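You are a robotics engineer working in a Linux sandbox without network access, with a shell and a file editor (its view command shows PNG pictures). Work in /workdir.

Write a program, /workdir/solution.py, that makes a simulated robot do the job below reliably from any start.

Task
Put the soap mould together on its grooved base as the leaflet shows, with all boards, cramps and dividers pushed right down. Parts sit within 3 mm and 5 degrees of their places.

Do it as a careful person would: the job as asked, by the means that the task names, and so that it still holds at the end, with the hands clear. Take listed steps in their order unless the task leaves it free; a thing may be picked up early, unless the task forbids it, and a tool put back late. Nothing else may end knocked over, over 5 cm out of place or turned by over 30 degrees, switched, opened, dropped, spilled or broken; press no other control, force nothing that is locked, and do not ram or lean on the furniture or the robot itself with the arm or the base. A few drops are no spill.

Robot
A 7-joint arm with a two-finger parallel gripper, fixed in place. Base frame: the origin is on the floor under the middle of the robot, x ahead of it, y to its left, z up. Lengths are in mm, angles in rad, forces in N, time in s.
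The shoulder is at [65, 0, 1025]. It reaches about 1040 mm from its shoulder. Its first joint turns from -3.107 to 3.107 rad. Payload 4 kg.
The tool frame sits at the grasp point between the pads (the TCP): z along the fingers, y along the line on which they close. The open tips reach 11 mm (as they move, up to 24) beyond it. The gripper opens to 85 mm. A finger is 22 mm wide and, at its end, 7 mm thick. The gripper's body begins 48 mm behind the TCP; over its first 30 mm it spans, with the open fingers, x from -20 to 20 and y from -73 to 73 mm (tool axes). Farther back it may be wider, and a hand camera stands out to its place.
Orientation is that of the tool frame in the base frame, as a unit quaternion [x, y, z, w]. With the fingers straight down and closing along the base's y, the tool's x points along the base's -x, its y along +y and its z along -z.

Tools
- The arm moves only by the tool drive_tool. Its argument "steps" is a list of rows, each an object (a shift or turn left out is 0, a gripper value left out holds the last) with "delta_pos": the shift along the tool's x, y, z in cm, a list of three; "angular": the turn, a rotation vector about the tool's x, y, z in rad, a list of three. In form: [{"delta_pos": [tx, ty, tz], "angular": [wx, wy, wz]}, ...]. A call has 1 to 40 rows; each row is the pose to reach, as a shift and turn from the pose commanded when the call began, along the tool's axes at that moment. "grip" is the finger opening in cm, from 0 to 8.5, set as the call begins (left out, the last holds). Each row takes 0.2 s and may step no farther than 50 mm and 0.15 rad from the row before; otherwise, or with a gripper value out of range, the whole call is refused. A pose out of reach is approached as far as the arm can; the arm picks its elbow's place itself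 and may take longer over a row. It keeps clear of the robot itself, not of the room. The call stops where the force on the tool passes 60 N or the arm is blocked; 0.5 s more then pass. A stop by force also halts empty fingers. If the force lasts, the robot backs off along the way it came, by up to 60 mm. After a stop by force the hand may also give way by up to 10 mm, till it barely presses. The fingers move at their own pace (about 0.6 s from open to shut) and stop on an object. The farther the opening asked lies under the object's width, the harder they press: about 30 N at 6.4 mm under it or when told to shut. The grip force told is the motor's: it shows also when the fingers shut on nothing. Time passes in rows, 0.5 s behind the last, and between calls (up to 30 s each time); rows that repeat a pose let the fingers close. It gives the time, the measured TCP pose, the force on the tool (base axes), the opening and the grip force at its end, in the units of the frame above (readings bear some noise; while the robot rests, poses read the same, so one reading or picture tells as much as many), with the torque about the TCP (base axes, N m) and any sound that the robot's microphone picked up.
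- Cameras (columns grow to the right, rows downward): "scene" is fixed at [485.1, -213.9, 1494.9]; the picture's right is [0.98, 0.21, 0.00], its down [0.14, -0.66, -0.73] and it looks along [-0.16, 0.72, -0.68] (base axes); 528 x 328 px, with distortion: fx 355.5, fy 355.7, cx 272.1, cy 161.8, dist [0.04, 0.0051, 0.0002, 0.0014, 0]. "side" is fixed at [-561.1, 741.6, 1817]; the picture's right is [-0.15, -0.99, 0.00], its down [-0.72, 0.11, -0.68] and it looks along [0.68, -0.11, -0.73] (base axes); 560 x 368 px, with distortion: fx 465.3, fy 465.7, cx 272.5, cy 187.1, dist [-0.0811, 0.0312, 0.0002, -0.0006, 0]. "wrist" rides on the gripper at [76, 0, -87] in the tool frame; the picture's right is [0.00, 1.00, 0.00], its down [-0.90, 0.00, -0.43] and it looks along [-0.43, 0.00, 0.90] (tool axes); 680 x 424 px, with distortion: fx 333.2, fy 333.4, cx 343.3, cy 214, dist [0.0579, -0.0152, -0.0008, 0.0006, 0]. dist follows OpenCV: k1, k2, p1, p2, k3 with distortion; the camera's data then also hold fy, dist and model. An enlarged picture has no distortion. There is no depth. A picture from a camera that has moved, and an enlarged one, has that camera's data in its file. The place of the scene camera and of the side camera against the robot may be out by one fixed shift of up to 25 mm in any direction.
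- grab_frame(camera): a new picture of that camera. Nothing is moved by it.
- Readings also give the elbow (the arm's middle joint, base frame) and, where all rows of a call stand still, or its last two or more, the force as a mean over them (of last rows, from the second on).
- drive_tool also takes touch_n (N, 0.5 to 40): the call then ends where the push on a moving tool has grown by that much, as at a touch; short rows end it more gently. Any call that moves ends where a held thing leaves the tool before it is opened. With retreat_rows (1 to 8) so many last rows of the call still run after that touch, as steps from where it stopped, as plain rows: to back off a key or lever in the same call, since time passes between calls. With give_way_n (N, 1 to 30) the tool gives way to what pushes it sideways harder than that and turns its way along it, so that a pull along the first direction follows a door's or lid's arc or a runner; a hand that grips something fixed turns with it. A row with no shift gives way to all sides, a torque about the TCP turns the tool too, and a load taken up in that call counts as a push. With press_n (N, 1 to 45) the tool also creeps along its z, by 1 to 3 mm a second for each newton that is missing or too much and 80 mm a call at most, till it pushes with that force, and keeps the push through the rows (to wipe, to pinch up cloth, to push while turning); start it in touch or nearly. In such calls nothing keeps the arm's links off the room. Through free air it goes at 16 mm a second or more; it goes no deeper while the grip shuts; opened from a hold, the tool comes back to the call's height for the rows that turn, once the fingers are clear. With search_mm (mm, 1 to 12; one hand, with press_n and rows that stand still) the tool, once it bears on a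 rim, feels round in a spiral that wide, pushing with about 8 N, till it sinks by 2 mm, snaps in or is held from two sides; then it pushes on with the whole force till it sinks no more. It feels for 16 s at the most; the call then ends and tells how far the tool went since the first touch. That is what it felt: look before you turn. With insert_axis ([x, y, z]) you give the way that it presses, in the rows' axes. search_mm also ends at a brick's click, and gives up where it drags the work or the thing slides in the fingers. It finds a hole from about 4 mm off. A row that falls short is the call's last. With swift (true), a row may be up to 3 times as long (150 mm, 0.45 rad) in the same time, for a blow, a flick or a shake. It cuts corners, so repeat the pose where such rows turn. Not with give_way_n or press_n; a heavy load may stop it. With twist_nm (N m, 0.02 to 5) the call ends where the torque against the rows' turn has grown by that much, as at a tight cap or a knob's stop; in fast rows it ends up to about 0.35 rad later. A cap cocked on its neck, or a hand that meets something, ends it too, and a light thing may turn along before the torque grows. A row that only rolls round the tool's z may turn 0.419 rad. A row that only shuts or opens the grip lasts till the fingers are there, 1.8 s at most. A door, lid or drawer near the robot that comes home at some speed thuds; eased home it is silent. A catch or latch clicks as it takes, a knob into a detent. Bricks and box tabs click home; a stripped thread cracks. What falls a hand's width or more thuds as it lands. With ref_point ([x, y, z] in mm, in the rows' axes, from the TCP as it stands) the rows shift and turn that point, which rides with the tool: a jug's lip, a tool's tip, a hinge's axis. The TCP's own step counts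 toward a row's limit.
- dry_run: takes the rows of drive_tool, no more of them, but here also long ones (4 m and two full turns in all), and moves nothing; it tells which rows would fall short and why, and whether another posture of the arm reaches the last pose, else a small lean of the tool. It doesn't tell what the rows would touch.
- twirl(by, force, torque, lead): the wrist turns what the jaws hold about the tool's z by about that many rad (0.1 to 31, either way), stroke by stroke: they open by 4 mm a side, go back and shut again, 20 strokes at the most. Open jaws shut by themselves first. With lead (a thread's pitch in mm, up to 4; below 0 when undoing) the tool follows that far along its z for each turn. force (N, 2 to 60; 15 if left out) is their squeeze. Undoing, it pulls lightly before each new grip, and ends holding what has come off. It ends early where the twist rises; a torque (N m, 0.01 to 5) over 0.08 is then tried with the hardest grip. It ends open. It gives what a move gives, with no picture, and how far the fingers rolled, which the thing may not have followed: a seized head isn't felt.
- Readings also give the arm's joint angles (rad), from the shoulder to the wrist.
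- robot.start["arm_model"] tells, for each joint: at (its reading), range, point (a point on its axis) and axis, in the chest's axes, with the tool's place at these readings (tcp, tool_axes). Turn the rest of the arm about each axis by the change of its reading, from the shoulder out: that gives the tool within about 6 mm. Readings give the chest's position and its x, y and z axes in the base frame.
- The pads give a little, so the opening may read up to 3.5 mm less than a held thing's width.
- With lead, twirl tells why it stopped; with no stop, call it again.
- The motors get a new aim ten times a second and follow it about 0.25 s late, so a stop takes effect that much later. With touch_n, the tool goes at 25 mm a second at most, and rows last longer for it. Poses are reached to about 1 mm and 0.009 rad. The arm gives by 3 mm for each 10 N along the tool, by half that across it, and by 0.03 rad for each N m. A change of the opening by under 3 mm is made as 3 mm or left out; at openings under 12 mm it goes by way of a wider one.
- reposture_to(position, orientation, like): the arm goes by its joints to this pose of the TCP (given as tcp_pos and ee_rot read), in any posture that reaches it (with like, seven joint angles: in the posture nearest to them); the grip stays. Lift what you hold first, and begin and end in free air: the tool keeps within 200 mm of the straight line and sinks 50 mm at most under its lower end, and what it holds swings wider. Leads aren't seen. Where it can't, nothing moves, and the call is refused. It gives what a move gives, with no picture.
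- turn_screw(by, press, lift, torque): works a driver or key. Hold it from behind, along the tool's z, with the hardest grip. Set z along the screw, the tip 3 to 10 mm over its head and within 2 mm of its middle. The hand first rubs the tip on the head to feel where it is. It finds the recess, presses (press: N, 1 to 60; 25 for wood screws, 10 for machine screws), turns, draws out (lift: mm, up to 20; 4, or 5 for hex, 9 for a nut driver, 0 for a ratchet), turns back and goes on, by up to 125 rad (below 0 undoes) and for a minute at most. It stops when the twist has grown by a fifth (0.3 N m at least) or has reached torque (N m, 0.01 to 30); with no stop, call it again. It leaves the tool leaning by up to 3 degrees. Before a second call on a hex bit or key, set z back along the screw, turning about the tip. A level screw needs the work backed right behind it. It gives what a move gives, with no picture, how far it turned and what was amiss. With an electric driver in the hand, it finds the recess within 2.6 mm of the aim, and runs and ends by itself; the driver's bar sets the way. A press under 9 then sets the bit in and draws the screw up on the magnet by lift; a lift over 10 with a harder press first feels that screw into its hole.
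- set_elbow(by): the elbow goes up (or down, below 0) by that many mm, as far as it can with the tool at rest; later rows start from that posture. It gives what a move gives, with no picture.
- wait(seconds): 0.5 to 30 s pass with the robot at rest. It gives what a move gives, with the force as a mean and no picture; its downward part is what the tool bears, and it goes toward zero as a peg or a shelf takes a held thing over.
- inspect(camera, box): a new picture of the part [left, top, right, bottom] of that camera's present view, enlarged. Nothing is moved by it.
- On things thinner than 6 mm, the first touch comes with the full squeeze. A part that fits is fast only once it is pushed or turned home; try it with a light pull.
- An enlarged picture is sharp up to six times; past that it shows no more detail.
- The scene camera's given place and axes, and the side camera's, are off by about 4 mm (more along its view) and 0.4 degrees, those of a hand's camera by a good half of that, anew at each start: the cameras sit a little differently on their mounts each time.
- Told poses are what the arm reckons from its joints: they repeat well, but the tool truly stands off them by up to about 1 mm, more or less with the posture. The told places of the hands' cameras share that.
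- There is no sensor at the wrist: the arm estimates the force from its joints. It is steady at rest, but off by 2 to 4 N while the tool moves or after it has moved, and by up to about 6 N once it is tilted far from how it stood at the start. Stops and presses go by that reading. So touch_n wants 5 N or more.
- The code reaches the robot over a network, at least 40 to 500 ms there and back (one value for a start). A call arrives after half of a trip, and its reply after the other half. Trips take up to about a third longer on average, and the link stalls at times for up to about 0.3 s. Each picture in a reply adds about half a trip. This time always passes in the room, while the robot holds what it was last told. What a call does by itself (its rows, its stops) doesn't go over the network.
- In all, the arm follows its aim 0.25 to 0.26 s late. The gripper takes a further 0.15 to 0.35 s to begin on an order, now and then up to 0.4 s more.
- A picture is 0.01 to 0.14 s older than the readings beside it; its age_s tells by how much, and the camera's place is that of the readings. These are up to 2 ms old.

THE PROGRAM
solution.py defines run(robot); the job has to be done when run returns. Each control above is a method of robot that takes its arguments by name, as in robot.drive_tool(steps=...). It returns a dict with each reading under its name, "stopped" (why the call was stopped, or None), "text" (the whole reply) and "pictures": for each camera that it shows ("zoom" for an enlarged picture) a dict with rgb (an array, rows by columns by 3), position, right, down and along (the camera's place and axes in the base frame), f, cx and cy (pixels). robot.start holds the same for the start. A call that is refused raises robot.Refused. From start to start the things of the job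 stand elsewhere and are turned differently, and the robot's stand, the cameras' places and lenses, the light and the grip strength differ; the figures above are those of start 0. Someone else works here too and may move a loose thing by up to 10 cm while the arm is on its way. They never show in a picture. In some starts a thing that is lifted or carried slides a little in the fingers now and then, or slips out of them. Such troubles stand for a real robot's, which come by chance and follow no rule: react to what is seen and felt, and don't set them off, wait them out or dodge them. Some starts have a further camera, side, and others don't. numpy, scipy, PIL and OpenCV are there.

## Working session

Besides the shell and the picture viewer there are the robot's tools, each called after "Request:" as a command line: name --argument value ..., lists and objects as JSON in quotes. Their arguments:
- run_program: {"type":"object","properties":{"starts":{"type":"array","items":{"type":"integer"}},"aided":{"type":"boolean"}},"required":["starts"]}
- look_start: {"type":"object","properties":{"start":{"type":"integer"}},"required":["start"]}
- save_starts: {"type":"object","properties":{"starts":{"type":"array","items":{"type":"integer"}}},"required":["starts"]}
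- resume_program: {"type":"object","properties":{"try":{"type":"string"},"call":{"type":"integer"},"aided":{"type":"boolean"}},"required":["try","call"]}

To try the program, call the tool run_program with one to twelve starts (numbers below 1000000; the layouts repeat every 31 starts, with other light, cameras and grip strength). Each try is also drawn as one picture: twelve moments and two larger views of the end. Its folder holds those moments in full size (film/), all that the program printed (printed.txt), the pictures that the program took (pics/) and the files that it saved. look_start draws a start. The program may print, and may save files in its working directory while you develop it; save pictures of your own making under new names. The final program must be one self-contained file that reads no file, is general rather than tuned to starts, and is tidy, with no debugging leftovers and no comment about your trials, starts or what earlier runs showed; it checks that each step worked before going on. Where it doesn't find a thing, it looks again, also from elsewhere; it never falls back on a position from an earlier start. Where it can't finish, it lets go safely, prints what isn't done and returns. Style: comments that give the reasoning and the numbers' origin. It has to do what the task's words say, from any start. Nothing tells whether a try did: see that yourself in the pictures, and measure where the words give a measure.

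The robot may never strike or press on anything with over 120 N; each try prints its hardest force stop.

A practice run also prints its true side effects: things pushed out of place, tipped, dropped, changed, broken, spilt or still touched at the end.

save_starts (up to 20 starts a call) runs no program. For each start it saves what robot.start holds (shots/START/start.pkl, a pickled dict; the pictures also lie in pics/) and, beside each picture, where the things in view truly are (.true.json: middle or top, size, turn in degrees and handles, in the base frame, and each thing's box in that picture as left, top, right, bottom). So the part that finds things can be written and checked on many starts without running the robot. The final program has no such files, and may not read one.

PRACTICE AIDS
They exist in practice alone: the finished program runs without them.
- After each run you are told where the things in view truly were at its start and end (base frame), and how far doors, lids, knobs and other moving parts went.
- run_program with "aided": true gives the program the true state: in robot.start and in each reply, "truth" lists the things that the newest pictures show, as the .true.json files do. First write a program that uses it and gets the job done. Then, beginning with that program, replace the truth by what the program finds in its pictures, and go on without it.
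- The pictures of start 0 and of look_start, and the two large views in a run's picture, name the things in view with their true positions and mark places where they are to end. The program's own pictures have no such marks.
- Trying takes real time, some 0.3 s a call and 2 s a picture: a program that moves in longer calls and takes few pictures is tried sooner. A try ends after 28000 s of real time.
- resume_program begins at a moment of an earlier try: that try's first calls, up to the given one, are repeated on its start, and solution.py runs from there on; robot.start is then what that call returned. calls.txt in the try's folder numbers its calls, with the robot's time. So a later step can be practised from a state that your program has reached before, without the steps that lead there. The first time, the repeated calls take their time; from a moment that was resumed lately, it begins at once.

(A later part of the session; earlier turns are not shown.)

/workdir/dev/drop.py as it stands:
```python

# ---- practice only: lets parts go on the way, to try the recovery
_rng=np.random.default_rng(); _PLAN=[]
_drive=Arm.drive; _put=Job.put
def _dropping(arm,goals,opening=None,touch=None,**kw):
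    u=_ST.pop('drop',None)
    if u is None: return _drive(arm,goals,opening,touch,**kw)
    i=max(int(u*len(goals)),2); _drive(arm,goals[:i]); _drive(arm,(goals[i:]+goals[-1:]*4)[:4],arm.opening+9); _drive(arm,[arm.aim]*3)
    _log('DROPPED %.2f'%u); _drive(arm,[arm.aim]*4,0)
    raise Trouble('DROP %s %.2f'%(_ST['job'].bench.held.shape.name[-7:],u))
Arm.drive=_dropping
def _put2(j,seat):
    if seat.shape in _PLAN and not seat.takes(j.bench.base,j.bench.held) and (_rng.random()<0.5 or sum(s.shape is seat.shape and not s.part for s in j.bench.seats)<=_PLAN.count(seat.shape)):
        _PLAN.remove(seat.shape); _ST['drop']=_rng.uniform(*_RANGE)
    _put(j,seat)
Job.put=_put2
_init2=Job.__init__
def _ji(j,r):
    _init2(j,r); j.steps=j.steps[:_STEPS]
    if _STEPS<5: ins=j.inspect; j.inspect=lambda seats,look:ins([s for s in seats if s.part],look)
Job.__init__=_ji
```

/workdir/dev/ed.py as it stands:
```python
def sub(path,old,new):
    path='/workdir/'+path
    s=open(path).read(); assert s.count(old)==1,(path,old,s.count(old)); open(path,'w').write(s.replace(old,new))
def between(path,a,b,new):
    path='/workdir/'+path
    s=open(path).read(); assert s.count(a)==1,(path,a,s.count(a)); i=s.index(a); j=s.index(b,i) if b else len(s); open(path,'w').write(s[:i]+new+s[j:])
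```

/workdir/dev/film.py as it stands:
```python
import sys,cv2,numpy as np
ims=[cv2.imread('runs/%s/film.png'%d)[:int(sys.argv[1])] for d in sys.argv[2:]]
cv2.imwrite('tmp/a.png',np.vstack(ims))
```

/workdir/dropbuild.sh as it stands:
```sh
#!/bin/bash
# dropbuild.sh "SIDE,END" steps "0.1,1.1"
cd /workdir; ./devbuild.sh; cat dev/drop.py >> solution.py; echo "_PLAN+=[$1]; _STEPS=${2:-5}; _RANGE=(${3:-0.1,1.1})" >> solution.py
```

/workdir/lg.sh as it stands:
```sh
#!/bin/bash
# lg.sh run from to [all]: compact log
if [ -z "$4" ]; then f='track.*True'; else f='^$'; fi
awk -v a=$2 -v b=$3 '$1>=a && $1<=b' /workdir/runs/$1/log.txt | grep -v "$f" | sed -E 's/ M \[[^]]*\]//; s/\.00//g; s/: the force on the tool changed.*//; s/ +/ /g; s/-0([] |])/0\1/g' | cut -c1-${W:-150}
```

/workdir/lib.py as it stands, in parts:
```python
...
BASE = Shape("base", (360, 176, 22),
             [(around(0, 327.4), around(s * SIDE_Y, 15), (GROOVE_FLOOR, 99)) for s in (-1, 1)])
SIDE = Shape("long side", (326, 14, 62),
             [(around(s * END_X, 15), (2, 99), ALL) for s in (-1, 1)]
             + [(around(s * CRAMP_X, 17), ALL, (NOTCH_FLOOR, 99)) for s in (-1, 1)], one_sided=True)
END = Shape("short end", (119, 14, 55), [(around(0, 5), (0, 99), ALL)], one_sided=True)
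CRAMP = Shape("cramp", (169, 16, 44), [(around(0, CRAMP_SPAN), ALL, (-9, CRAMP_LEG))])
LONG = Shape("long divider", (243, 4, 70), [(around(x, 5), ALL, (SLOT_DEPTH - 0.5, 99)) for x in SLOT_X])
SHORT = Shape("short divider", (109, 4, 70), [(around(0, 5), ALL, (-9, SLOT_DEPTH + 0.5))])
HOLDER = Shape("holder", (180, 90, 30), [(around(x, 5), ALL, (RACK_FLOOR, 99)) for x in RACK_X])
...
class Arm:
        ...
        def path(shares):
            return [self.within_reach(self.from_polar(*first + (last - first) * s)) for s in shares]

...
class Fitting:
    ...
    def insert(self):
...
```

```bash
cd /workdir && W=150 ./lg.sh 030_start6 44 53 | grep -v truth-est; grep -E "EXAMINE|SURVEY" runs/030_start6/log.txt | cut -c1-130; python3 dev/film.py 400 030_start6
```

```text
 44 299.7 drive [-4.26 -4.14 -41.09|15 -8 -4]x3 F [1.5 -0.1 -1.2] w 0.0 
 46 299.7 DRAG [716.8 426.2 755.2] [-31.1 -115.9 0.0]
 47 303.8 drive [0 0 -30|0 0 0]x6 F [1.3 0.1 -1.8] w 0.0 
 48 307.6 drive [266.18 -61.04 96.04|-30 178 331]x14 {'grip': 0.0} F [0.7 -1.2 -0.9] w 0.0 
 49 313.1 drive [-10.74 0 59.03|0 0 0]x31 {'touch_n': 6} F [1.0 -0.5 0.8] w 0.0 stopped in row 23
 50 317.0 drive [-87.62 80.45 -15.83|0 0 0]x15 {'press_n': 10.0} F [1.4 9.3 9.1] w 0.0 
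 51 319.1 drive [0 0 -45|0 0 0]x6 F [1.0 0.4 -1.1] w 0.0 
 52 321.9 drive [38.47 -0.68 -209.62|0 0 0]x9 F [0.0 0.9 -0.3] w 0.0 
 53 326.7 drive [-368.61 -374.87 -120.19|242 252 -747]x19 F [2.7 -0.3 -1.0] w 0.0 
  34  279.7 EXAMINE long side True [598.6 176.4 792.9] up [0.   0.02 1.  ] miss [-0.56019815 -0.41779229  1.10027457]
  41  290.3 EXAMINE long side True [717.2 425.7 754.7] up [ 0. -1. -0.] miss [-0.15886968 -0.72990361  0.2776884 ]
  41  290.3 SURVEY level 747.0 mount [-1.04 -0.76 -1.25|1 1 -1] [('base', [660.0, 180.0, 747.0], 93), ('long divider', [677.0, -58
  75  368.6 EXAMINE long side True [716.1 418.4 754.7] up [ 0. -1. -0.] miss [-0.05748739 -0.37397142  0.31924735]
  75  368.6 SURVEY level 747.7 mount [-1.04 -0.76 -1.25|1 1 -1] [('base', [650.0, 115.0, 748.0], 92), ('long divider', [678.0, -10
```

View /workdir/tmp/a.png

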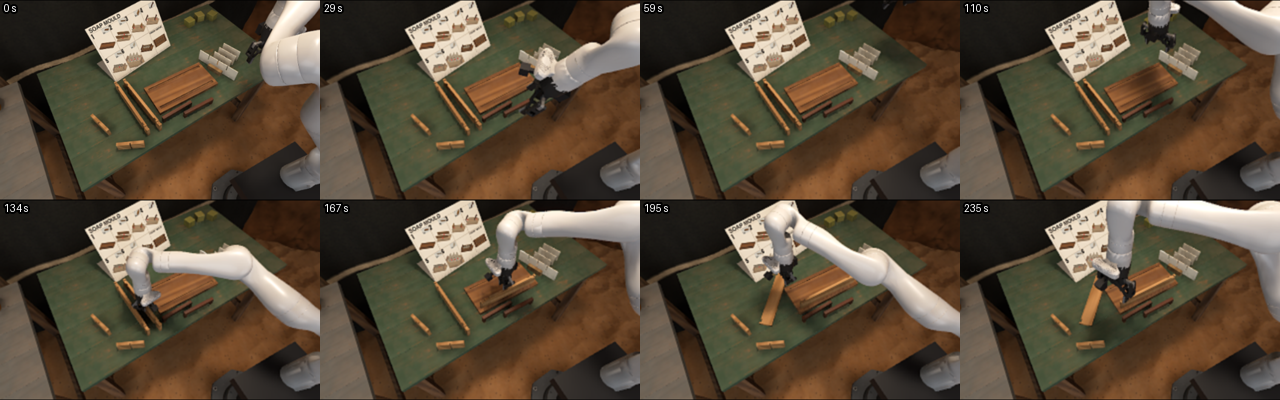

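```bash
cd /workdir && cat > tmp/e9.py <<'EOF'
import sys; sys.path.insert(0,'dev')
from ed import *
between('src/b_shapes.py','''        """A few boxes that fill the shape''','''

# The kit's sizes''','''        """A few boxes, each as large as it can be, that fill the shape."""
        solid = np.pad(solid, 1)
        left = solid.copy()
        while left.any():
            box = np.argwhere(left)[0] + [[0], [1]]
            for step in np.eye(6, dtype=int).reshape(6, 2, 3) * [[-1], [1]]:
                while solid[tuple(map(slice, *box + step))].all():
                    box += step
            left[tuple(map(slice, *box))] = False
            yield [[planes[a][corner[a] - 1] for a in range(3)] for corner in box]
''')
EOF
python3 tmp/e9.py; ./dropbuild.sh "" 1; python3 -c "
from lib import *
for s in (BASE,SIDE,END,CRAMP,LONG,SHORT,HOLDER): print(s.name,len(s.boxes))
print(BASE.boxes.tolist())"
```

```text
base 6
long side 9
short end 3
cramp 3
long divider 5
short divider 3
holder 6
[[[-180.0, -88.0, 0.0], [180.0, 88.0, 15.0]], [[-180.0, -88.0, 0.0], [180.0, -69.5, 22.0]], [[-180.0, -88.0, 0.0], [-163.7, 88.0, 22.0]], [[-180.0, -54.5, 0.0], [180.0, 54.5, 22.0]], [[-180.0, 69.5, 0.0], [180.0, 88.0, 22.0]], [[163.7, -88.0, 0.0], [180.0, 88.0, 22.0]]]
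```

Request:
resume_program --try "029_start6" --call 83 --aided true

```text
start 6: the program ran to its end; ended at 902 s after 316 calls; force stops 0; side effects: none; picture: runs/032_start6/film.png
truly, at the start (base frame, mm): grooved mould base middle [660.0, 180.0, 759.0], turned -87.0 degrees; long mould side middle [650.0, 414.0, 779.0], turned 9.0 degrees; short mould end middle [478.0, 542.0, 775.0], turned 158.0 degrees; dark wooden cramp middle [503.0, 173.0, 770.0], turned 2.0 degrees; long mould side middle [654.0, 468.0, 779.0], turned 7.0 degrees; short mould end middle [634.0, 628.0, 775.0], turned 111.0 degrees; dark wooden cramp middle [532.0, 277.0, 770.0], turned 5.0 degrees; long white divider middle [676.0, -59.0, 791.0], turned 20.0 degrees; short white divider middle [692.0, -101.0, 791.0], turned -70.0 degrees; short white divider middle [707.0, -143.0, 791.0], turned -70.0 degrees; short white divider middle [723.0, -185.0, 791.0], turned -70.0 degrees; divider holder middle [700.0, -122.0, 763.0], turned -70.0 degrees
truly, at the end (base frame, mm): grooved mould base middle [660.0, 180.0, 759.0], turned -87.0 degrees; long mould side middle [598.0, 176.0, 794.0], turned -87.0 degrees; short mould end middle [478.0, 542.0, 775.0], turned 158.0 degrees; dark wooden cramp middle [503.0, 173.0, 770.0], turned 2.0 degrees; long mould side middle [722.0, 182.0, 794.0], turned 93.0 degrees; short mould end middle [634.0, 628.0, 775.0], turned 111.0 degrees; dark wooden cramp middle [532.0, 277.0, 770.0], turned 5.0 degrees; long white divider middle [676.0, -59.0, 791.0], turned 20.0 degrees; short white divider middle [692.0, -101.0, 791.0], turned -70.0 degrees; short white divider middle [707.0, -143.0, 791.0], turned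 -70.0 degrees; short white divider middle [723.0, -185.0, 791.0], turned -70.0 degrees; divider holder middle [700.0, -122.0, 763.0], turned -70.0 degrees
real 658 s ['60:drag', '103:drag', '132:drag', '161:drag', '203:down0', '229:down2', '246:long side is no longer where it was']
```

```bash
cd /workdir && grep -E "EXAMINE|DRAG|press_n|touch_n': 6|TROUBLE|PICK|SETDOWN|let go" runs/032_start6/log.txt | sed -E 's/ M \[[^]]*\]//; s/ miss.*//' | cut -c1-130;  W=150 ./lg.sh 032_start6 238 247 all| grep -v truth-est
```

```text
  48  336.8 EXAMINE long side True [597.9 176.3 791.6] up [ 0.   -0.01  1.  ]
  55  347.2 EXAMINE long side True [717.1 425.7 754.6] up [ 0. -1. -0.]
  60  356.5 DRAG [718.5 425.4 754.9] [-49.5 49.5 0.0]
  63  369.8     drive [-10.98 0.15 58.99|-0 -0 0]x30 {'touch_n': 6} F [1.0 -0.6 -0.1] w 0.0 stopped in row 21: the force on the to
  64  372.5     drive [-14.60 -68.43 -2.20|0 0 0]x9 {'press_n': 10.0} F [3.1 2.1 9.3] w 0.0 
 103  467.9 EXAMINE long side True [669.4 473.4 754.8] up [-0. -1.  0.]
 103  467.9 DRAG [669.4 473.4 754.8] [-30.0 0.0 0.0]
 106  481.7     drive [-8.85 -0.00 59.34|0 0 0]x30 {'touch_n': 6} F [0.0 -1.1 0.4] w 0.0 stopped in row 21: the force on the tool 
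 107  483.4     drive [-23.36 -18.48 -3.60|0 0 0]x4 {'press_n': 10.0} F [5.0 -0.3 8.1] w 0.0 
 132  531.0 EXAMINE long side True [641.4 472.9 754.6] up [-0. -1.  0.]
 132  531.0 DRAG [641.4 472.9 754.6] [29.0 -7.8 0.0]
 135  545.0     drive [-4.79 -0.00 59.81|0 0 0]x31 {'touch_n': 6} F [0.2 -1.2 3.8] w 0.0 stopped in row 23: the force on the tool 
 136  546.8     drive [17.61 24.25 1.34|-1 44 -0]x4 {'press_n': 10.0} F [-3.6 0.8 9.8] w 0.0 
 161  596.1 EXAMINE long side True [667.8 466.4 754.6] up [-0. -1. -0.]
 161  596.1 DRAG [667.8 466.4 754.6] [-30.0 0.0 0.0]
 164  610.3     drive [-7.90 -0.00 59.48|0 0 0]x31 {'touch_n': 6} F [1.4 -0.3 0.9] w 0.0 stopped in row 23: the force on the tool 
 165  612.0     drive [-23.56 -18.32 -3.07|0 0 0]x4 {'press_n': 10.0} F [3.8 1.5 8.7] w 0.0 
 190  660.0 EXAMINE long side True [641.9 469.3 754.5] up [-0. -1. -0.]
 190  660.0 PICK long side [624.2 443.8 754.5] x 0.0 pitch 0.78 depth 11.000000000000004 roll 0.00
 203  682.5 SETDOWN [651.2 -299.7 910.6] up [-1.0 0.0 0.0] cost 261 polar [-0.5 629.9 922.2 2.5 -0.0 -0.8 0.0]
 213  710.9     drive [28.72 -0.01 27.84|-0 0 -0]x27 {'touch_n': 6} F [0.7 -1.1 0.4] w 61.9 stopped in row 9: the force on the too
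 215  714.0  let go, up [-1.     0.008 -0.003] low 2.1
 216  716.2 PICK long side [651.6 -300.0 912.4] x 0.0 pitch 0.78 depth 12 roll 0.00
 229  738.9 SETDOWN [600.8 -260.0 747.0] up [0.0 0.0 1.0] cost 66 polar [-0.2 472.5 794.2 2.3 0.0 -0.8 0.0]
 240  767.6  let go, up [-0.023 -0.002  1.   ] low 49.5
 241  769.8 PICK long side [599.2 -260.3 800.6] x 40 pitch 0.00 depth 30 roll 0.00
 246  784.5 TROUBLE the long side is no longer where it was
 264  820.8 PICK long side [598.7 -255.0 747.4] x 40 pitch 0.00 depth 30 roll 0.00
 303  882.5  let go, up [-0.005 -0.003  1.   ] low 15.1
 238 764.8 drive [121.89 0.17 5.20|0 0 0]x25 {'touch_n': 10.0} F [1.5 -2.0 1.0] w 14.0 stopped in row 18
 240 767.6 drive [0 0 0|0 0 0]x4 {'grip': 2.6} F [1.1 -1.6 3.7] w 25.5 
 240 767.6 let go, up [-0.023 -02 1. ] low 49.5
 241 769.8 drive [0 0 -45|0 0 0]x6 F [0.0 -0.7 0.0] w 25.5 
 241 769.8 PICK long side [599.2 -260.3 800.6] x 40 pitch 0 depth 30 roll 0
 242 772.6 drive [-89.80 -0.23 -5.97|0 0 0]x8 F [-0.2 -0.2 0.8] w 25.5 
 243 781.4 drive [-37.49 6.66 230.33|1965 361 2077]x39 {'grip': 2.5} F [1.5 -0.8 0.0] w 25.5 
 244 784.5 drive [27.64 18.27 -3.15|2 -23 363]x10 {'grip': 2.5} F [0.9 -0.7 -0.7] w 25.5 
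 246 784.5 track long side False 0.33/28 0.15/43 [0 0 0|0 0 0] top[-0.23 -0.57 0.28|0 -1 -1]
 246 784.5 TROUBLE the long side is no longer where it was
 246 784.5 CAUGHT Trouble the long side is no longer where it was
 247 788.0 drive [0 0 -45|0 0 0]x6 F [0.5 -0.5 -0.2] w 25.5 
```

```bash
cd /workdir && ls && wc -l src/*.py && cat build.sh devbuild.sh dropbuild.sh lg.sh
```

```text
bak
build.sh
dev
devbuild.sh
dropbuild.sh
lg.sh
lib.py
mont.py
pics
runs
shots
solution.py
src
start0
tmp
truth.py
   60 src/a_poses.py
  127 src/b_shapes.py
  338 src/c_fit.py
  196 src/d_find.py
  181 src/e_arm.py
  373 src/f_bench.py
  318 src/g_plan.py
  298 src/h_job.py
 1891 total
#!/bin/bash
# concatenates src/*.py into $1 (default lib.py)
cd /workdir
out=${1:-lib.py}
cat src/[0-9a-z]_*.py > $out
python3 - "$out" <<'PY'
import sys
p=sys.argv[1]; s=open(p).read().rstrip()+"\n"; open(p,'w').write(s); compile(s,p,'exec')
PY
#!/bin/bash
cd /workdir; ./build.sh && cat lib.py dev/harness.py > solution.py
#!/bin/bash
# dropbuild.sh "SIDE,END" steps "0.1,1.1"
cd /workdir; ./devbuild.sh; cat dev/drop.py >> solution.py; echo "_PLAN+=[$1]; _STEPS=${2:-5}; _RANGE=(${3:-0.1,1.1})" >> solution.py
#!/bin/bash
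# lg.sh run from to [all]: compact log
if [ -z "$4" ]; then f='track.*True'; else f='^$'; fi
awk -v a=$2 -v b=$3 '$1>=a && $1<=b' /workdir/runs/$1/log.txt | grep -v "$f" | sed -E 's/ M \[[^]]*\]//; s/\.00//g; s/: the force on the tool changed.*//; s/ +/ /g; s/-0([] |])/0\1/g' | cut -c1-${W:-150}
```

```bash
cd /workdir && cat src/0_head.py src/a_poses.py src/b_shapes.py
```

```text
import contextlib
import copy
import functools
import itertools

import cv2
import numpy as np
from scipy import ndimage
from scipy.spatial import cKDTree
from scipy.spatial.transform import Rotation


# ---------------------------------------------------------------------------------------------
# Poses: 4 x 4 matrices, in mm and rad
# ---------------------------------------------------------------------------------------------

def pose(axes, place):
    out = np.eye(4)
    out[:3, :3], out[:3, 3] = axes, place
    return out


def shift(x=0.0, y=0.0, z=0.0):
    return pose(np.eye(3), (x, y, z))


def turn(x=0.0, y=0.0, z=0.0):
    return pose(cv2.Rodrigues(np.array([x, y, z], float))[0], 0.0)


def offset(six):
    """The pose for a shift and a rotation vector; `difference` is its inverse."""
    return shift(*six[:3]) @ turn(*six[3:])


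def inverse(a):
    return pose(a[:3, :3].T, -a[:3, :3].T @ a[:3, 3])


def difference(a, b):
    """Shift and rotation vector that lead from pose a to pose b, in a's axes."""
    step = inverse(a) @ b
    return np.r_[step[:3, 3], Rotation.from_matrix(step[:3, :3]).as_rotvec()]


def carry(a, points):
    return np.asarray(points) @ a[:3, :3].T + a[:3, 3]


def heading(a):
    return np.arctan2(a[1, 0], a[0, 0])


def wrap(angle):
    return (angle + np.pi) % (2 * np.pi) - np.pi


HALF_TURN = turn(z=np.pi)


# ---------------------------------------------------------------------------------------------
# The kit
# ---------------------------------------------------------------------------------------------

ALL = (-999.0, 999.0)


def around(middle, width):
    return middle - width / 2, middle + width / 2


class Shape:
    """A block with square cuts, each given by its ranges in x, y and z.

    The origin is the middle of the underside; x runs along the block, y across it and z up.
    A board that is grooved on one face has that face toward +y.
    """

    def __init__(self, name, size, cuts=(), one_sided=False):
        self.name, self.one_sided = name, one_sided
        self.core = self        # the block, from the top down, that fingers can hold
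        self.length, self.width, self.height = size
        limits = [around(0, self.length), around(0, self.width), (0, self.height)]
        planes = [np.unique(np.clip([limits[a]] + [cut[a] for cut in cuts], *limits[a]))
                  for a in range(3)]
        middles = [(p[1:] + p[:-1]) / 2 for p in planes]
        solid = np.ones([len(m) for m in middles], bool)
        for cut in cuts:
            solid[np.ix_(*[(m > low) & (m < high) for m, (low, high) in zip(middles, cut)])] = False
        self.corners = np.array(list(itertools.product(*limits)))
        self.middle = self.corners.mean(0)
        self.feet = np.outer((1, -1), (self.length / 2, 0, 0))
        self.edges = np.array(list(self._creases(planes, solid)))
        self.boxes = np.array(list(self._boxes(planes, solid)))
        self.outline = np.concatenate([np.linspace(a, b, 2 + int(np.linalg.norm(b - a) / 4))
                                       for a, b in self.edges])

    def landmarks(self):
        """A few points on the longer edges, with the edges' directions and the outer faces that
        they lie in, and a few points inside the shape."""
        points, along = [], []
        for first, last in self.edges[np.ptp(self.edges, axis=1).max(1) > 30]:
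            count = int(np.ceil(np.sqrt(np.linalg.norm(last - first) / 6)))
            points += list(np.linspace(first, last, 2 * count + 1)[1::2])
            along += [last - first] * count
        points = np.array(points)
        outward = np.isclose(points, self.corners[-1]) * 1.0 - np.isclose(points, self.corners[0])
        inside = self.middle + lattice(x=(0.42, 0.21), z=(0.3, 0.3))[:, :3] * (self.length, 0, self.height)
        return points, np.array(along), outward, inside[[clearance(self, np.eye(4), [p]) <= 0 for p in inside]]

    @staticmethod
    def _creases(planes, solid):
        """A line of the grid is an edge where one or three of the four cells round it are solid."""
        for a, b, c in ((0, 1, 2), (1, 2, 0), (2, 0, 1)):
            cells = np.pad(solid, 1).transpose(a, b, c)
            for j, k in itertools.product(range(len(planes[b])), range(len(planes[c]))):
                creased = cells[:, j:j + 2, k:k + 2].sum((1, 2)) % 2
                for run in np.flatnonzero(np.diff(creased)).reshape(-1, 2):
                    edge = np.empty((2, 3))
                    edge[:, a], edge[:, b], edge[:, c] = planes[a][run], planes[b][j], planes[c][k]
                    yield edge

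    @staticmethod
    def _boxes(planes, solid):
        """A few boxes, each as large as it can be, that fill the shape."""
        solid = np.pad(solid, 1)
        left = solid.copy()
        while left.any():
            box = np.argwhere(left)[0] + [[0], [1]]
            for step in np.eye(6, dtype=int).reshape(6, 2, 3) * [[-1], [1]]:
                while solid[tuple(map(slice, *box + step))].all():
                    box += step
            left[tuple(map(slice, *box))] = False
            yield [[planes[a][corner[a] - 1] for a in range(3)] for corner in box]


# The kit's sizes, as measured in enlarged pictures. Every joint has about 1 mm of play.
SIDE_Y = 62.0           # the base's grooves, from its middle line
GROOVE_FLOOR = 15.0     # their floor, over the base's underside
END_X = 122.5           # the sides' upright grooves, from their middle
CRAMP_X = 147.0         # the sides' notches
NOTCH_FLOOR = 54.0      # their floor, over the side's underside
CRAMP_LEG = 24.0        # how far a cramp's legs reach under its bar
CRAMP_SPAN = 139.0      # the room between them
SLOT_X = (-59.0, 0.0, 59.0)               # the long divider's slots
SLOT_DEPTH = 35.0
RACK_X = (-67.5, -22.5, 22.5, 67.5)       # the holder's slots
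RACK_FLOOR = 8.0

BASE = Shape("base", (360, 176, 22),
             [(around(0, 327.4), around(s * SIDE_Y, 15), (GROOVE_FLOOR, 99)) for s in (-1, 1)])
SIDE = Shape("long side", (326, 14, 62),
             [(around(s * END_X, 15), (2, 99), ALL) for s in (-1, 1)]
             + [(around(s * CRAMP_X, 17), ALL, (NOTCH_FLOOR, 99)) for s in (-1, 1)], one_sided=True)
END = Shape("short end", (119, 14, 55), [(around(0, 5), (0, 99), ALL)], one_sided=True)
CRAMP = Shape("cramp", (169, 16, 44), [(around(0, CRAMP_SPAN), ALL, (-9, CRAMP_LEG))])
LONG = Shape("long divider", (243, 4, 70), [(around(x, 5), ALL, (SLOT_DEPTH - 0.5, 99)) for x in SLOT_X])
SHORT = Shape("short divider", (109, 4, 70), [(around(0, 5), ALL, (-9, SLOT_DEPTH + 0.5))])
HOLDER = Shape("holder", (180, 90, 30), [(around(x, 5), ALL, (RACK_FLOOR, 99)) for x in RACK_X])
CRAMP.core = Shape("bar of a cramp", (CRAMP.length, CRAMP.width, CRAMP.height - CRAMP_LEG))
DIVIDERS = (LONG, SHORT)
TIGHT = (CRAMP, LONG, SHORT)    # these drag in their joints with 5 to 20 N, both in and out

LIMB = Shape("upper arm or forearm", (100, 100, 460))
PAD = Shape("finger pad", (22, 6.5, 37.5))
# The corners of its tip are rounded, so the edges across them aren't there.
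PAD.edges = PAD.edges[(PAD.edges[:, 0, 2] == 0) | (PAD.edges[:, 0, 1] == PAD.edges[:, 1, 1])]


class Hand:
    """The gripper at some opening, as boxes in the tool frame."""

    def __init__(self, opening):
        pad = opening / 2
        # The tips swing on an arc, from 11 mm beyond the TCP when open to 24 mm when shut.
        self.tip = 24 - 13 * (opening / 85) ** 3
        finger = np.array([[(-11, pad, self.tip - 40), (11, pad + 8, self.tip)],
                           [(-11, pad, self.tip - 50), (11, pad + 15, self.tip - 17)],
                           [(-14, pad, self.tip - 60), (14, pad + 26, self.tip - 38)],
                           [(-20, pad, -90), (20, min(pad + 38, 73), self.tip - 48)],
                           [(-20, pad, -90), (20, min(pad + 55, 73), self.tip - 66)]])
        other = np.sort(finger * [1, -1, 1], axis=1)
        body, camera = [(-40, -45, -310), (40, 45, -70)], [(35, -48, -173), (101, 48, -100)]
        self.boxes = np.array([*finger, *other, body, camera])

cat: src/0_head.py: No such file or directory
```

```bash
cd /workdir && cat src/c_fit.py
```

```text
# ---------------------------------------------------------------------------------------------
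# Measuring: the shapes' edges are fitted to the edges in the pictures
# ---------------------------------------------------------------------------------------------

class Link:
    """An uncertain pose: its estimate, what is expected of it and the expected error per axis."""

    def __init__(self, expected, spread=()):
        self.expect(expected, spread)

    def expect(self, expected, spread):
        self.value, self.expected = expected, expected
        self.spread = np.array(spread, float)


def spread(mm, rad):
    return (mm,) * 3 + (rad,) * 3


def chained(links):
    """The pose in the base frame behind each link of a chain."""
    return list(itertools.accumulate((link.value for link in links), np.matmul))


def clearance(shape, place, points):
    """How far the nearest of the points is from a shape at that place; below 0 if it is inside."""
    points = carry(inverse(place), points).T.copy()
    outside = np.maximum(shape.boxes[:, 0, :, None] - points, points - shape.boxes[:, 1, :, None])
    return outside.max(1).min(initial=99)


class Body:
    """A shape at the end of a chain of links, one of which is its own."""

    def __init__(self, shape, links):
        self.shape, self.links, self.link = shape, links, links[-1]

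    def attach(self, links, place, error, pivot=np.eye(4)):
        """Hangs the body on another chain. Its own link then moves it in the axes of the pivot."""
        self.link = Link(place @ pivot, error)
        self.links = links + [self.link, Link(inverse(pivot))]

    @property
    def pose(self):
        return chained(self.links)[-1]

    @property
    def corners(self):
        return carry(self.pose, self.shape.corners)

    @property
    def upright(self):
        return self.pose[2, 2] > np.cos(0.4)

    def hides(self, points, eye):
        """For each point, whether this body stands between it and the eye."""
        back = inverse(self.pose)
        points, eye = carry(back, points), carry(back, eye)
        enter, leave = 0.0, 1.0
        for axis in range(3):
            # Boxes are taken a hair smaller, so that an edge isn't hidden by its own faces.
            low, high = (self.shape.boxes[:, :, axis] + (0.03, -0.03)).T[:, :, None] - points[:, axis]
            ray = eye[axis] - points[:, axis] + 1e-9
            low, high = low / ray, high / ray
            enter = np.maximum(enter, np.minimum(low, high))
            leave = np.minimum(leave, np.maximum(low, high))
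        return (enter < leave).any(0)

    def overlaps(self, other):
        """Whether the line along this body's upper half runs into the other."""
        line = np.outer(np.linspace(-0.45, 0.45, 30), (self.shape.length, 0, 0))
        line[:, 2] = 0.8 * self.shape.height
        return clearance(other.shape, other.pose, carry(self.pose, line)) < 1.5


def camera_pose(picture):
    axes = np.column_stack([picture[name] for name in ("right", "down", "along")])
    return pose(Rotation.from_matrix(axes).as_matrix(), picture["position"])


class View:
    """A picture without its distortion, and the chain of links that leads to its camera."""

    def __init__(self, picture, links, screens=()):
        self.picture, self.links = picture, links
        self.f, self.middle = picture["f"], np.array([picture["cx"], picture["cy"]])
        self.image = np.asarray(picture["rgb"], np.float32)
        self.size = np.array(self.image.shape[1::-1])
        self.valid = np.ones(self.image.shape[:2], bool)
        if "dist" in picture:
            plain = np.array([[self.f, 0, self.middle[0]], [0, self.f, self.middle[1]], [0, 0, 1]])
            lens = plain.copy()
            lens[1, 1] = picture["fy"]
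            u, v = cv2.initUndistortRectifyMap(lens, np.array(picture["dist"], float), None, plain,
                                               tuple(self.size.tolist()), cv2.CV_32FC1)
            self.image = cv2.remap(self.image, u, v, cv2.INTER_CUBIC, borderMode=cv2.BORDER_REPLICATE)
            self.valid = (u >= 0) & (v >= 0) & (u <= self.size[0] - 1) & (v <= self.size[1] - 1)
        coarse = np.moveaxis(np.mgrid[2:self.size[0]:4, 2:self.size[1]:4], 0, -1)
        eye = self.pose[:3, 3]
        far, behind = eye + 3000 * self.rays(coarse.reshape(-1, 2)), np.zeros(coarse.shape[:2], np.float32)
        for screen in screens:
            behind[screen.hides(far, eye).reshape(behind.shape)] = 1
        self.valid &= cv2.resize(behind.T, tuple(self.size.tolist())) < 0.5
        self.valid = cv2.erode(self.valid.astype(np.uint8), np.ones((9, 9)), borderValue=0) > 0

    @property
    def pose(self):
        return chained(self.links)[-1]

    def project(self, points):
        """The pixels of points in the base frame, and their depths."""
        local = carry(inverse(self.pose), points)
        depth = np.maximum(local[..., 2], 1.0)
        return self.f * local[..., :2] / depth[..., None] + self.middle, depth

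    def rays(self, pixels):
        flat = (pixels - self.middle) / self.f
        return np.concatenate([flat, np.ones_like(flat[..., :1])], -1) @ self.pose[:3, :3].T

    def onto_level(self, pixels, z):
        """Where the pixels' rays meet the level plane at height z."""
        eye, rays = self.pose[:3, 3], self.rays(pixels)
        return eye + rays * (z - eye[2]) / np.minimum(rays[..., 2:], -1e-3)

    def cells(self, points):
        """The rows and columns of points; those outside fall on the picture's invalid rim."""
        pixels = np.clip(np.rint(self.project(points)[0]), 0, self.size - 1).astype(int)
        return pixels[..., 1], pixels[..., 0]

    def frames(self, points):
        return (abs(self.project(points)[0] / self.size - 0.5) < 0.5).all(-1)

    def without(self, bodies):
        """The same view with the edges of these bodies masked."""
        known, mask = Probes(self, bodies, (), 1), self.valid.astype(np.uint8)
        pieces = known.pixels[:, None] + known.span[:, None] * [[-0.7], [0.7]]
        cv2.polylines(mask, np.rint(pieces).astype(np.int32), False, 0, 3)
        masked = copy.copy(self)
        masked.valid = mask > 0
        return masked

    def sees(self, points, bodies=()):
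        """For each point, whether it is in the picture and hidden by neither hand nor bodies."""
        seen = self.valid[self.cells(points)]
        for body in bodies:
            seen[seen] = ~body.hides(points[seen], self.pose[:3, 3])
        return seen

    def colours(self, pixels):
        grid = pixels.reshape(len(pixels), -1, 2).astype(np.float32)
        out = cv2.remap(self.image, grid, None, cv2.INTER_LINEAR, borderMode=cv2.BORDER_REPLICATE)
        return out.reshape(pixels.shape[:-1] + (3,))

    def redness(self):
        """About -0.08 on the green bench, 0 on the white dividers and over 0.15 on all wood."""
        red, green, _ = cv2.split(cv2.GaussianBlur(self.image, (0, 0), 0.8))
        return (red - green) / (red + green + 8)

    def segments(self):
        """Straight lines in brightness and in hue (dark wood differs from the bench only in hue)."""
        planes = 16 * np.sqrt(self.image[..., 0].clip(0)), 100 + 400 * self.redness
        found = [cv2.createLineSegmentDetector().detect(plane.clip(0, 255).astype(np.uint8))[0]
                 for plane in planes]
        return np.concatenate([np.zeros((0, 2, 2))]
                              + [lines.reshape(-1, 2, 2) for lines in found if lines is not None])

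    def slopes(self):
        """How clearly an edge runs near each pixel (0 to 1), with its normal's angle doubled."""
        image = np.log(cv2.GaussianBlur(self.image, (0, 0), 0.7).clip(0) + 20)
        slope = cv2.Sobel(image, -1, 1, 0) / 8 + 1j * cv2.Sobel(image, -1, 0, 1) / 8
        doubled = ndimage.gaussian_filter((slope ** 2).sum(2), 1.3)
        return doubled / (abs(doubled) + 0.04 ** 2)


class Probes:
    """Short pieces of the bodies' visible edges in one view, each with the contrast across it."""

    PIECE = 12          # px; averaging along a piece brings out faint wood-on-wood edges in the grain
    SCATTER = 0.3       # px; the error of one piece
    ROUNDING = 0.15     # mm; that of a whole edge, since the real ones are rounded by half a millimetre

    def __init__(self, view, bodies, others, reach):
        self.view, self.bodies = view, bodies
        self._lay_out(list(bodies) + list(others))
        if len(self.owner):
            self._read_contrast(reach)

    def _lay_out(self, hiders):
        view = self.view
        edges = np.concatenate([body.shape.edges for body in self.bodies])
        placed = np.concatenate([carry(body.pose, body.shape.edges) for body in self.bodies])
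        owner = np.repeat(np.arange(len(self.bodies)), [len(b.shape.edges) for b in self.bodies])
        ends = view.project(placed)[0]
        count = np.linalg.norm(ends[:, 1] - ends[:, 0], axis=1) / self.PIECE
        count = np.clip(np.ceil(count), 1, 80).astype(int)
        edge = np.repeat(np.arange(len(edges)), count)
        index = np.arange(len(edge)) - np.repeat(np.cumsum(count) - count, count)

        def along(lines, part):
            share = ((index + part) / count[edge])[:, None]
            return lines[edge, 0] + (lines[edge, 1] - lines[edge, 0]) * share

        first, last = along(placed, 0.15), along(placed, 0.85)
        span = view.project(last)[0] - view.project(first)[0]
        length = np.linalg.norm(span, axis=1)
        keep = length > 2
        keep[keep] = view.sees(first[keep], hiders)
        keep[keep] = view.sees(last[keep], hiders)
        self.points, self.edge, self.owner = along(edges, 0.5)[keep], edge[keep], owner[edge[keep]]
        self.pixels, depth = view.project(along(placed, 0.5)[keep])
        self.span, self.px_per_mm = span[keep], view.f / depth
        self.normal = self.span[:, ::-1] * [1, -1] / length[keep, None]
        # Shading shifts a whole edge alike, so a long edge doesn't count for all of its pieces.
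        pieces = np.bincount(self.edge, minlength=1)[self.edge]
        self.weight = np.minimum(length[keep] / 7, 1) / (1 + pieces / 8)
        # Two edges under 2.5 px apart blur into one, which then tells little about either.
        a, b = cKDTree(self.pixels).query_pairs(self.PIECE, output_type="ndarray").T
        gap = self.pixels[a] - self.pixels[b]
        merged = ((self.edge[a] != self.edge[b])
                  & (abs((self.normal[a] * self.normal[b]).sum(1)) > 0.95)
                  & (abs((gap * self.normal[a]).sum(1)) < 2.5)
                  & (np.linalg.norm(gap, axis=1) < 1 + 0.5 * (length[keep][a] + length[keep][b])))
        self.weight[np.r_[a[merged], b[merged]]] *= 0.25
        self.certainty = 1 / (self.SCATTER ** 2 / self.weight + pieces * (self.ROUNDING * self.px_per_mm) ** 2)

    def _read_contrast(self, reach):
        self.radius = int(np.clip(reach * np.median(self.px_per_mm), 3, 110)) + 6
        across = np.arange(-self.radius, self.radius + 1.0)
        grid = (self.pixels[:, None, None] + self.normal[:, None, None] * across[:, None, None]
                + self.span[:, None, None] * np.linspace(-0.5, 0.5, 7)[:, None])
        profile = self.view.colours(grid).mean(2)
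        slope = np.linalg.norm(ndimage.gaussian_filter1d(profile, 0.8, 1, order=1), axis=2)
        # Broad slopes are soft shadows and grain. What is left is rated against the brightness
        # nearby, so that an edge in the arm's shadow counts like one in the light.
        sharp = slope - ndimage.grey_opening(slope, size=(1, 11))
        level = ndimage.uniform_filter1d(np.linalg.norm(profile, axis=2), 7, 1)
        ratio = (sharp / (1.5 + 0.02 * level)) ** 1.5
        self.contrast = ratio / (1 + ratio)
        left, mid, right = slope[:, :-2], slope[:, 1:-1], slope[:, 2:]
        peaks = np.where((mid > left) & (mid >= right), self.contrast[:, 1:-1], 0)
        places = across[1:-1] + np.clip((right - left) / (4 * mid - 2 * (left + right) + 1e-6), -1, 1)
        best = np.argsort(-peaks, axis=1)[:, :6]
        self.peak_at = np.take_along_axis(places, best, 1)
        self.peak_contrast = np.take_along_axis(peaks, best, 1)

    def follow(self):
        """Each piece as things now stand: its place, how far it has moved across itself in the
        picture (px), and how that changes as it moves in the base frame."""
        poses = np.array([body.pose for body in self.bodies])[self.owner]
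        places = np.einsum("nij,nj->ni", poses[:, :3, :3], self.points) + poses[:, :3, 3]
        pixels, depth = self.view.project(places)
        moved = ((pixels - self.pixels) * self.normal).sum(1)
        inward = -((pixels - self.view.middle) * self.normal).sum(1)
        gain = np.c_[self.view.f * self.normal, inward] / depth[:, None]
        return places, moved, gain @ self.view.pose[:3, :3].T

    def jacobian(self, links):
        places, _, gain = self.follow()
        out = np.zeros((len(places), len(links), 6))
        chains = [(body.links, self.owner == i, 1) for i, body in enumerate(self.bodies)]
        for chain, rows, sign in chains + [(self.view.links, self.owner >= 0, -1)]:
            for link, at in zip(chain, chained(chain)):
                if link in links:
                    lever = np.cross(places[rows] - at[:3, 3], gain[rows])
                    out[rows, links.index(link)] += sign * np.c_[gain[rows] @ at[:3, :3],
                                                                 lever @ at[:3, :3]]
        return out.reshape(len(places), -1)

    def match(self, mm):
        """For each piece, the way to the likeliest edge within about that many mm, and its trust."""
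        misses = self.peak_at - self.follow()[1][:, None]
        width = np.maximum(mm * self.px_per_mm, 0.8)[:, None]
        trust = self.peak_contrast * np.exp(-0.5 * (misses / width) ** 2)
        best = np.arange(len(misses)), trust.argmax(1)
        return misses[best], trust[best]


def probe(views, bodies, others, reach):
    sets = (Probes(view, bodies, others, reach) for view in views)
    return [probes for probes in sets if len(probes.owner)]


def fit(views, bodies, links, others=(), reach=1.5):
    """Adjusts the links so that the bodies' edges meet those in the views, from up to about
    `reach` mm off. `others` only hide."""
    prior = np.concatenate([link.spread for link in links]) ** -2.0
    for widths in (np.geomspace(reach, 0.4, 5), (0.4, 0.3, 0.2, 0.2)):
        sets = probe(views, bodies, others, 2.5 * widths[0])
        jacobians = [probes.jacobian(links) for probes in sets]
        for width in widths:
            normal = np.diag(prior)
            pull = prior * np.concatenate([difference(link.value, link.expected) for link in links])
            for probes, jacobian in zip(sets, jacobians):
                miss, trust = probes.match(width)
                weighted = jacobian.T * (trust * probes.certainty)
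                normal += weighted @ jacobian
                pull += weighted @ miss
            for link, step in zip(links, np.linalg.solve(normal, pull).reshape(-1, 6)):
                link.value = link.value @ offset(step)


def search(views, bodies, link, steps, others=()):
    """Which of the link's steps (rows of six) lays the bodies' edges on the most contrast, and by
    how many edge pieces' worth it beats staying. This gets past the neighbouring edges on which
    a fit from farther off would catch."""
    size = max(body.shape.length for body in bodies) / 2
    reach = abs(steps[:, :3]).max() * 1.4 + abs(steps[:, 3:]).max() * size
    score = -1e-3 * np.linalg.norm(steps * spread(1, size), axis=1)     # the shortest in a tie
    for probes in probe(views, bodies, others, reach):
        contrast = np.pad(probes.contrast * probes.weight[:, None], ((0, 0), (1, 1)))
        for gain, row in zip(probes.jacobian([link]), contrast):
            score += row.take((steps @ gain + probes.radius + 1.5).astype(int), mode="clip")
            score -= row[probes.radius + 1]
    return steps[score.argmax()], score.max()


def lattice(**axes):
    """All steps on a grid; each named axis is given as (limit, spacing)."""
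    ranges = []
    for name in ("x", "y", "z", "roll", "pitch", "yaw"):
        limit, spacing = axes.get(name, (0, 1))
        count = int(round(limit / spacing))
        ranges.append(np.arange(-count, count + 1) * spacing)
    return np.stack(np.meshgrid(*ranges), -1).reshape(-1, 6)


def support(views, bodies, others=(), mm=0.4):
    """How well the bodies' visible edges show in the views (0 to 1), and how many pieces are visible."""
    found = total = 0.0
    for probes in probe(views, bodies, others, 2 * mm):
        found += (probes.match(mm)[1] * probes.weight).sum()
        total += probes.weight.sum()
    return found / max(total, 1.0), total
```

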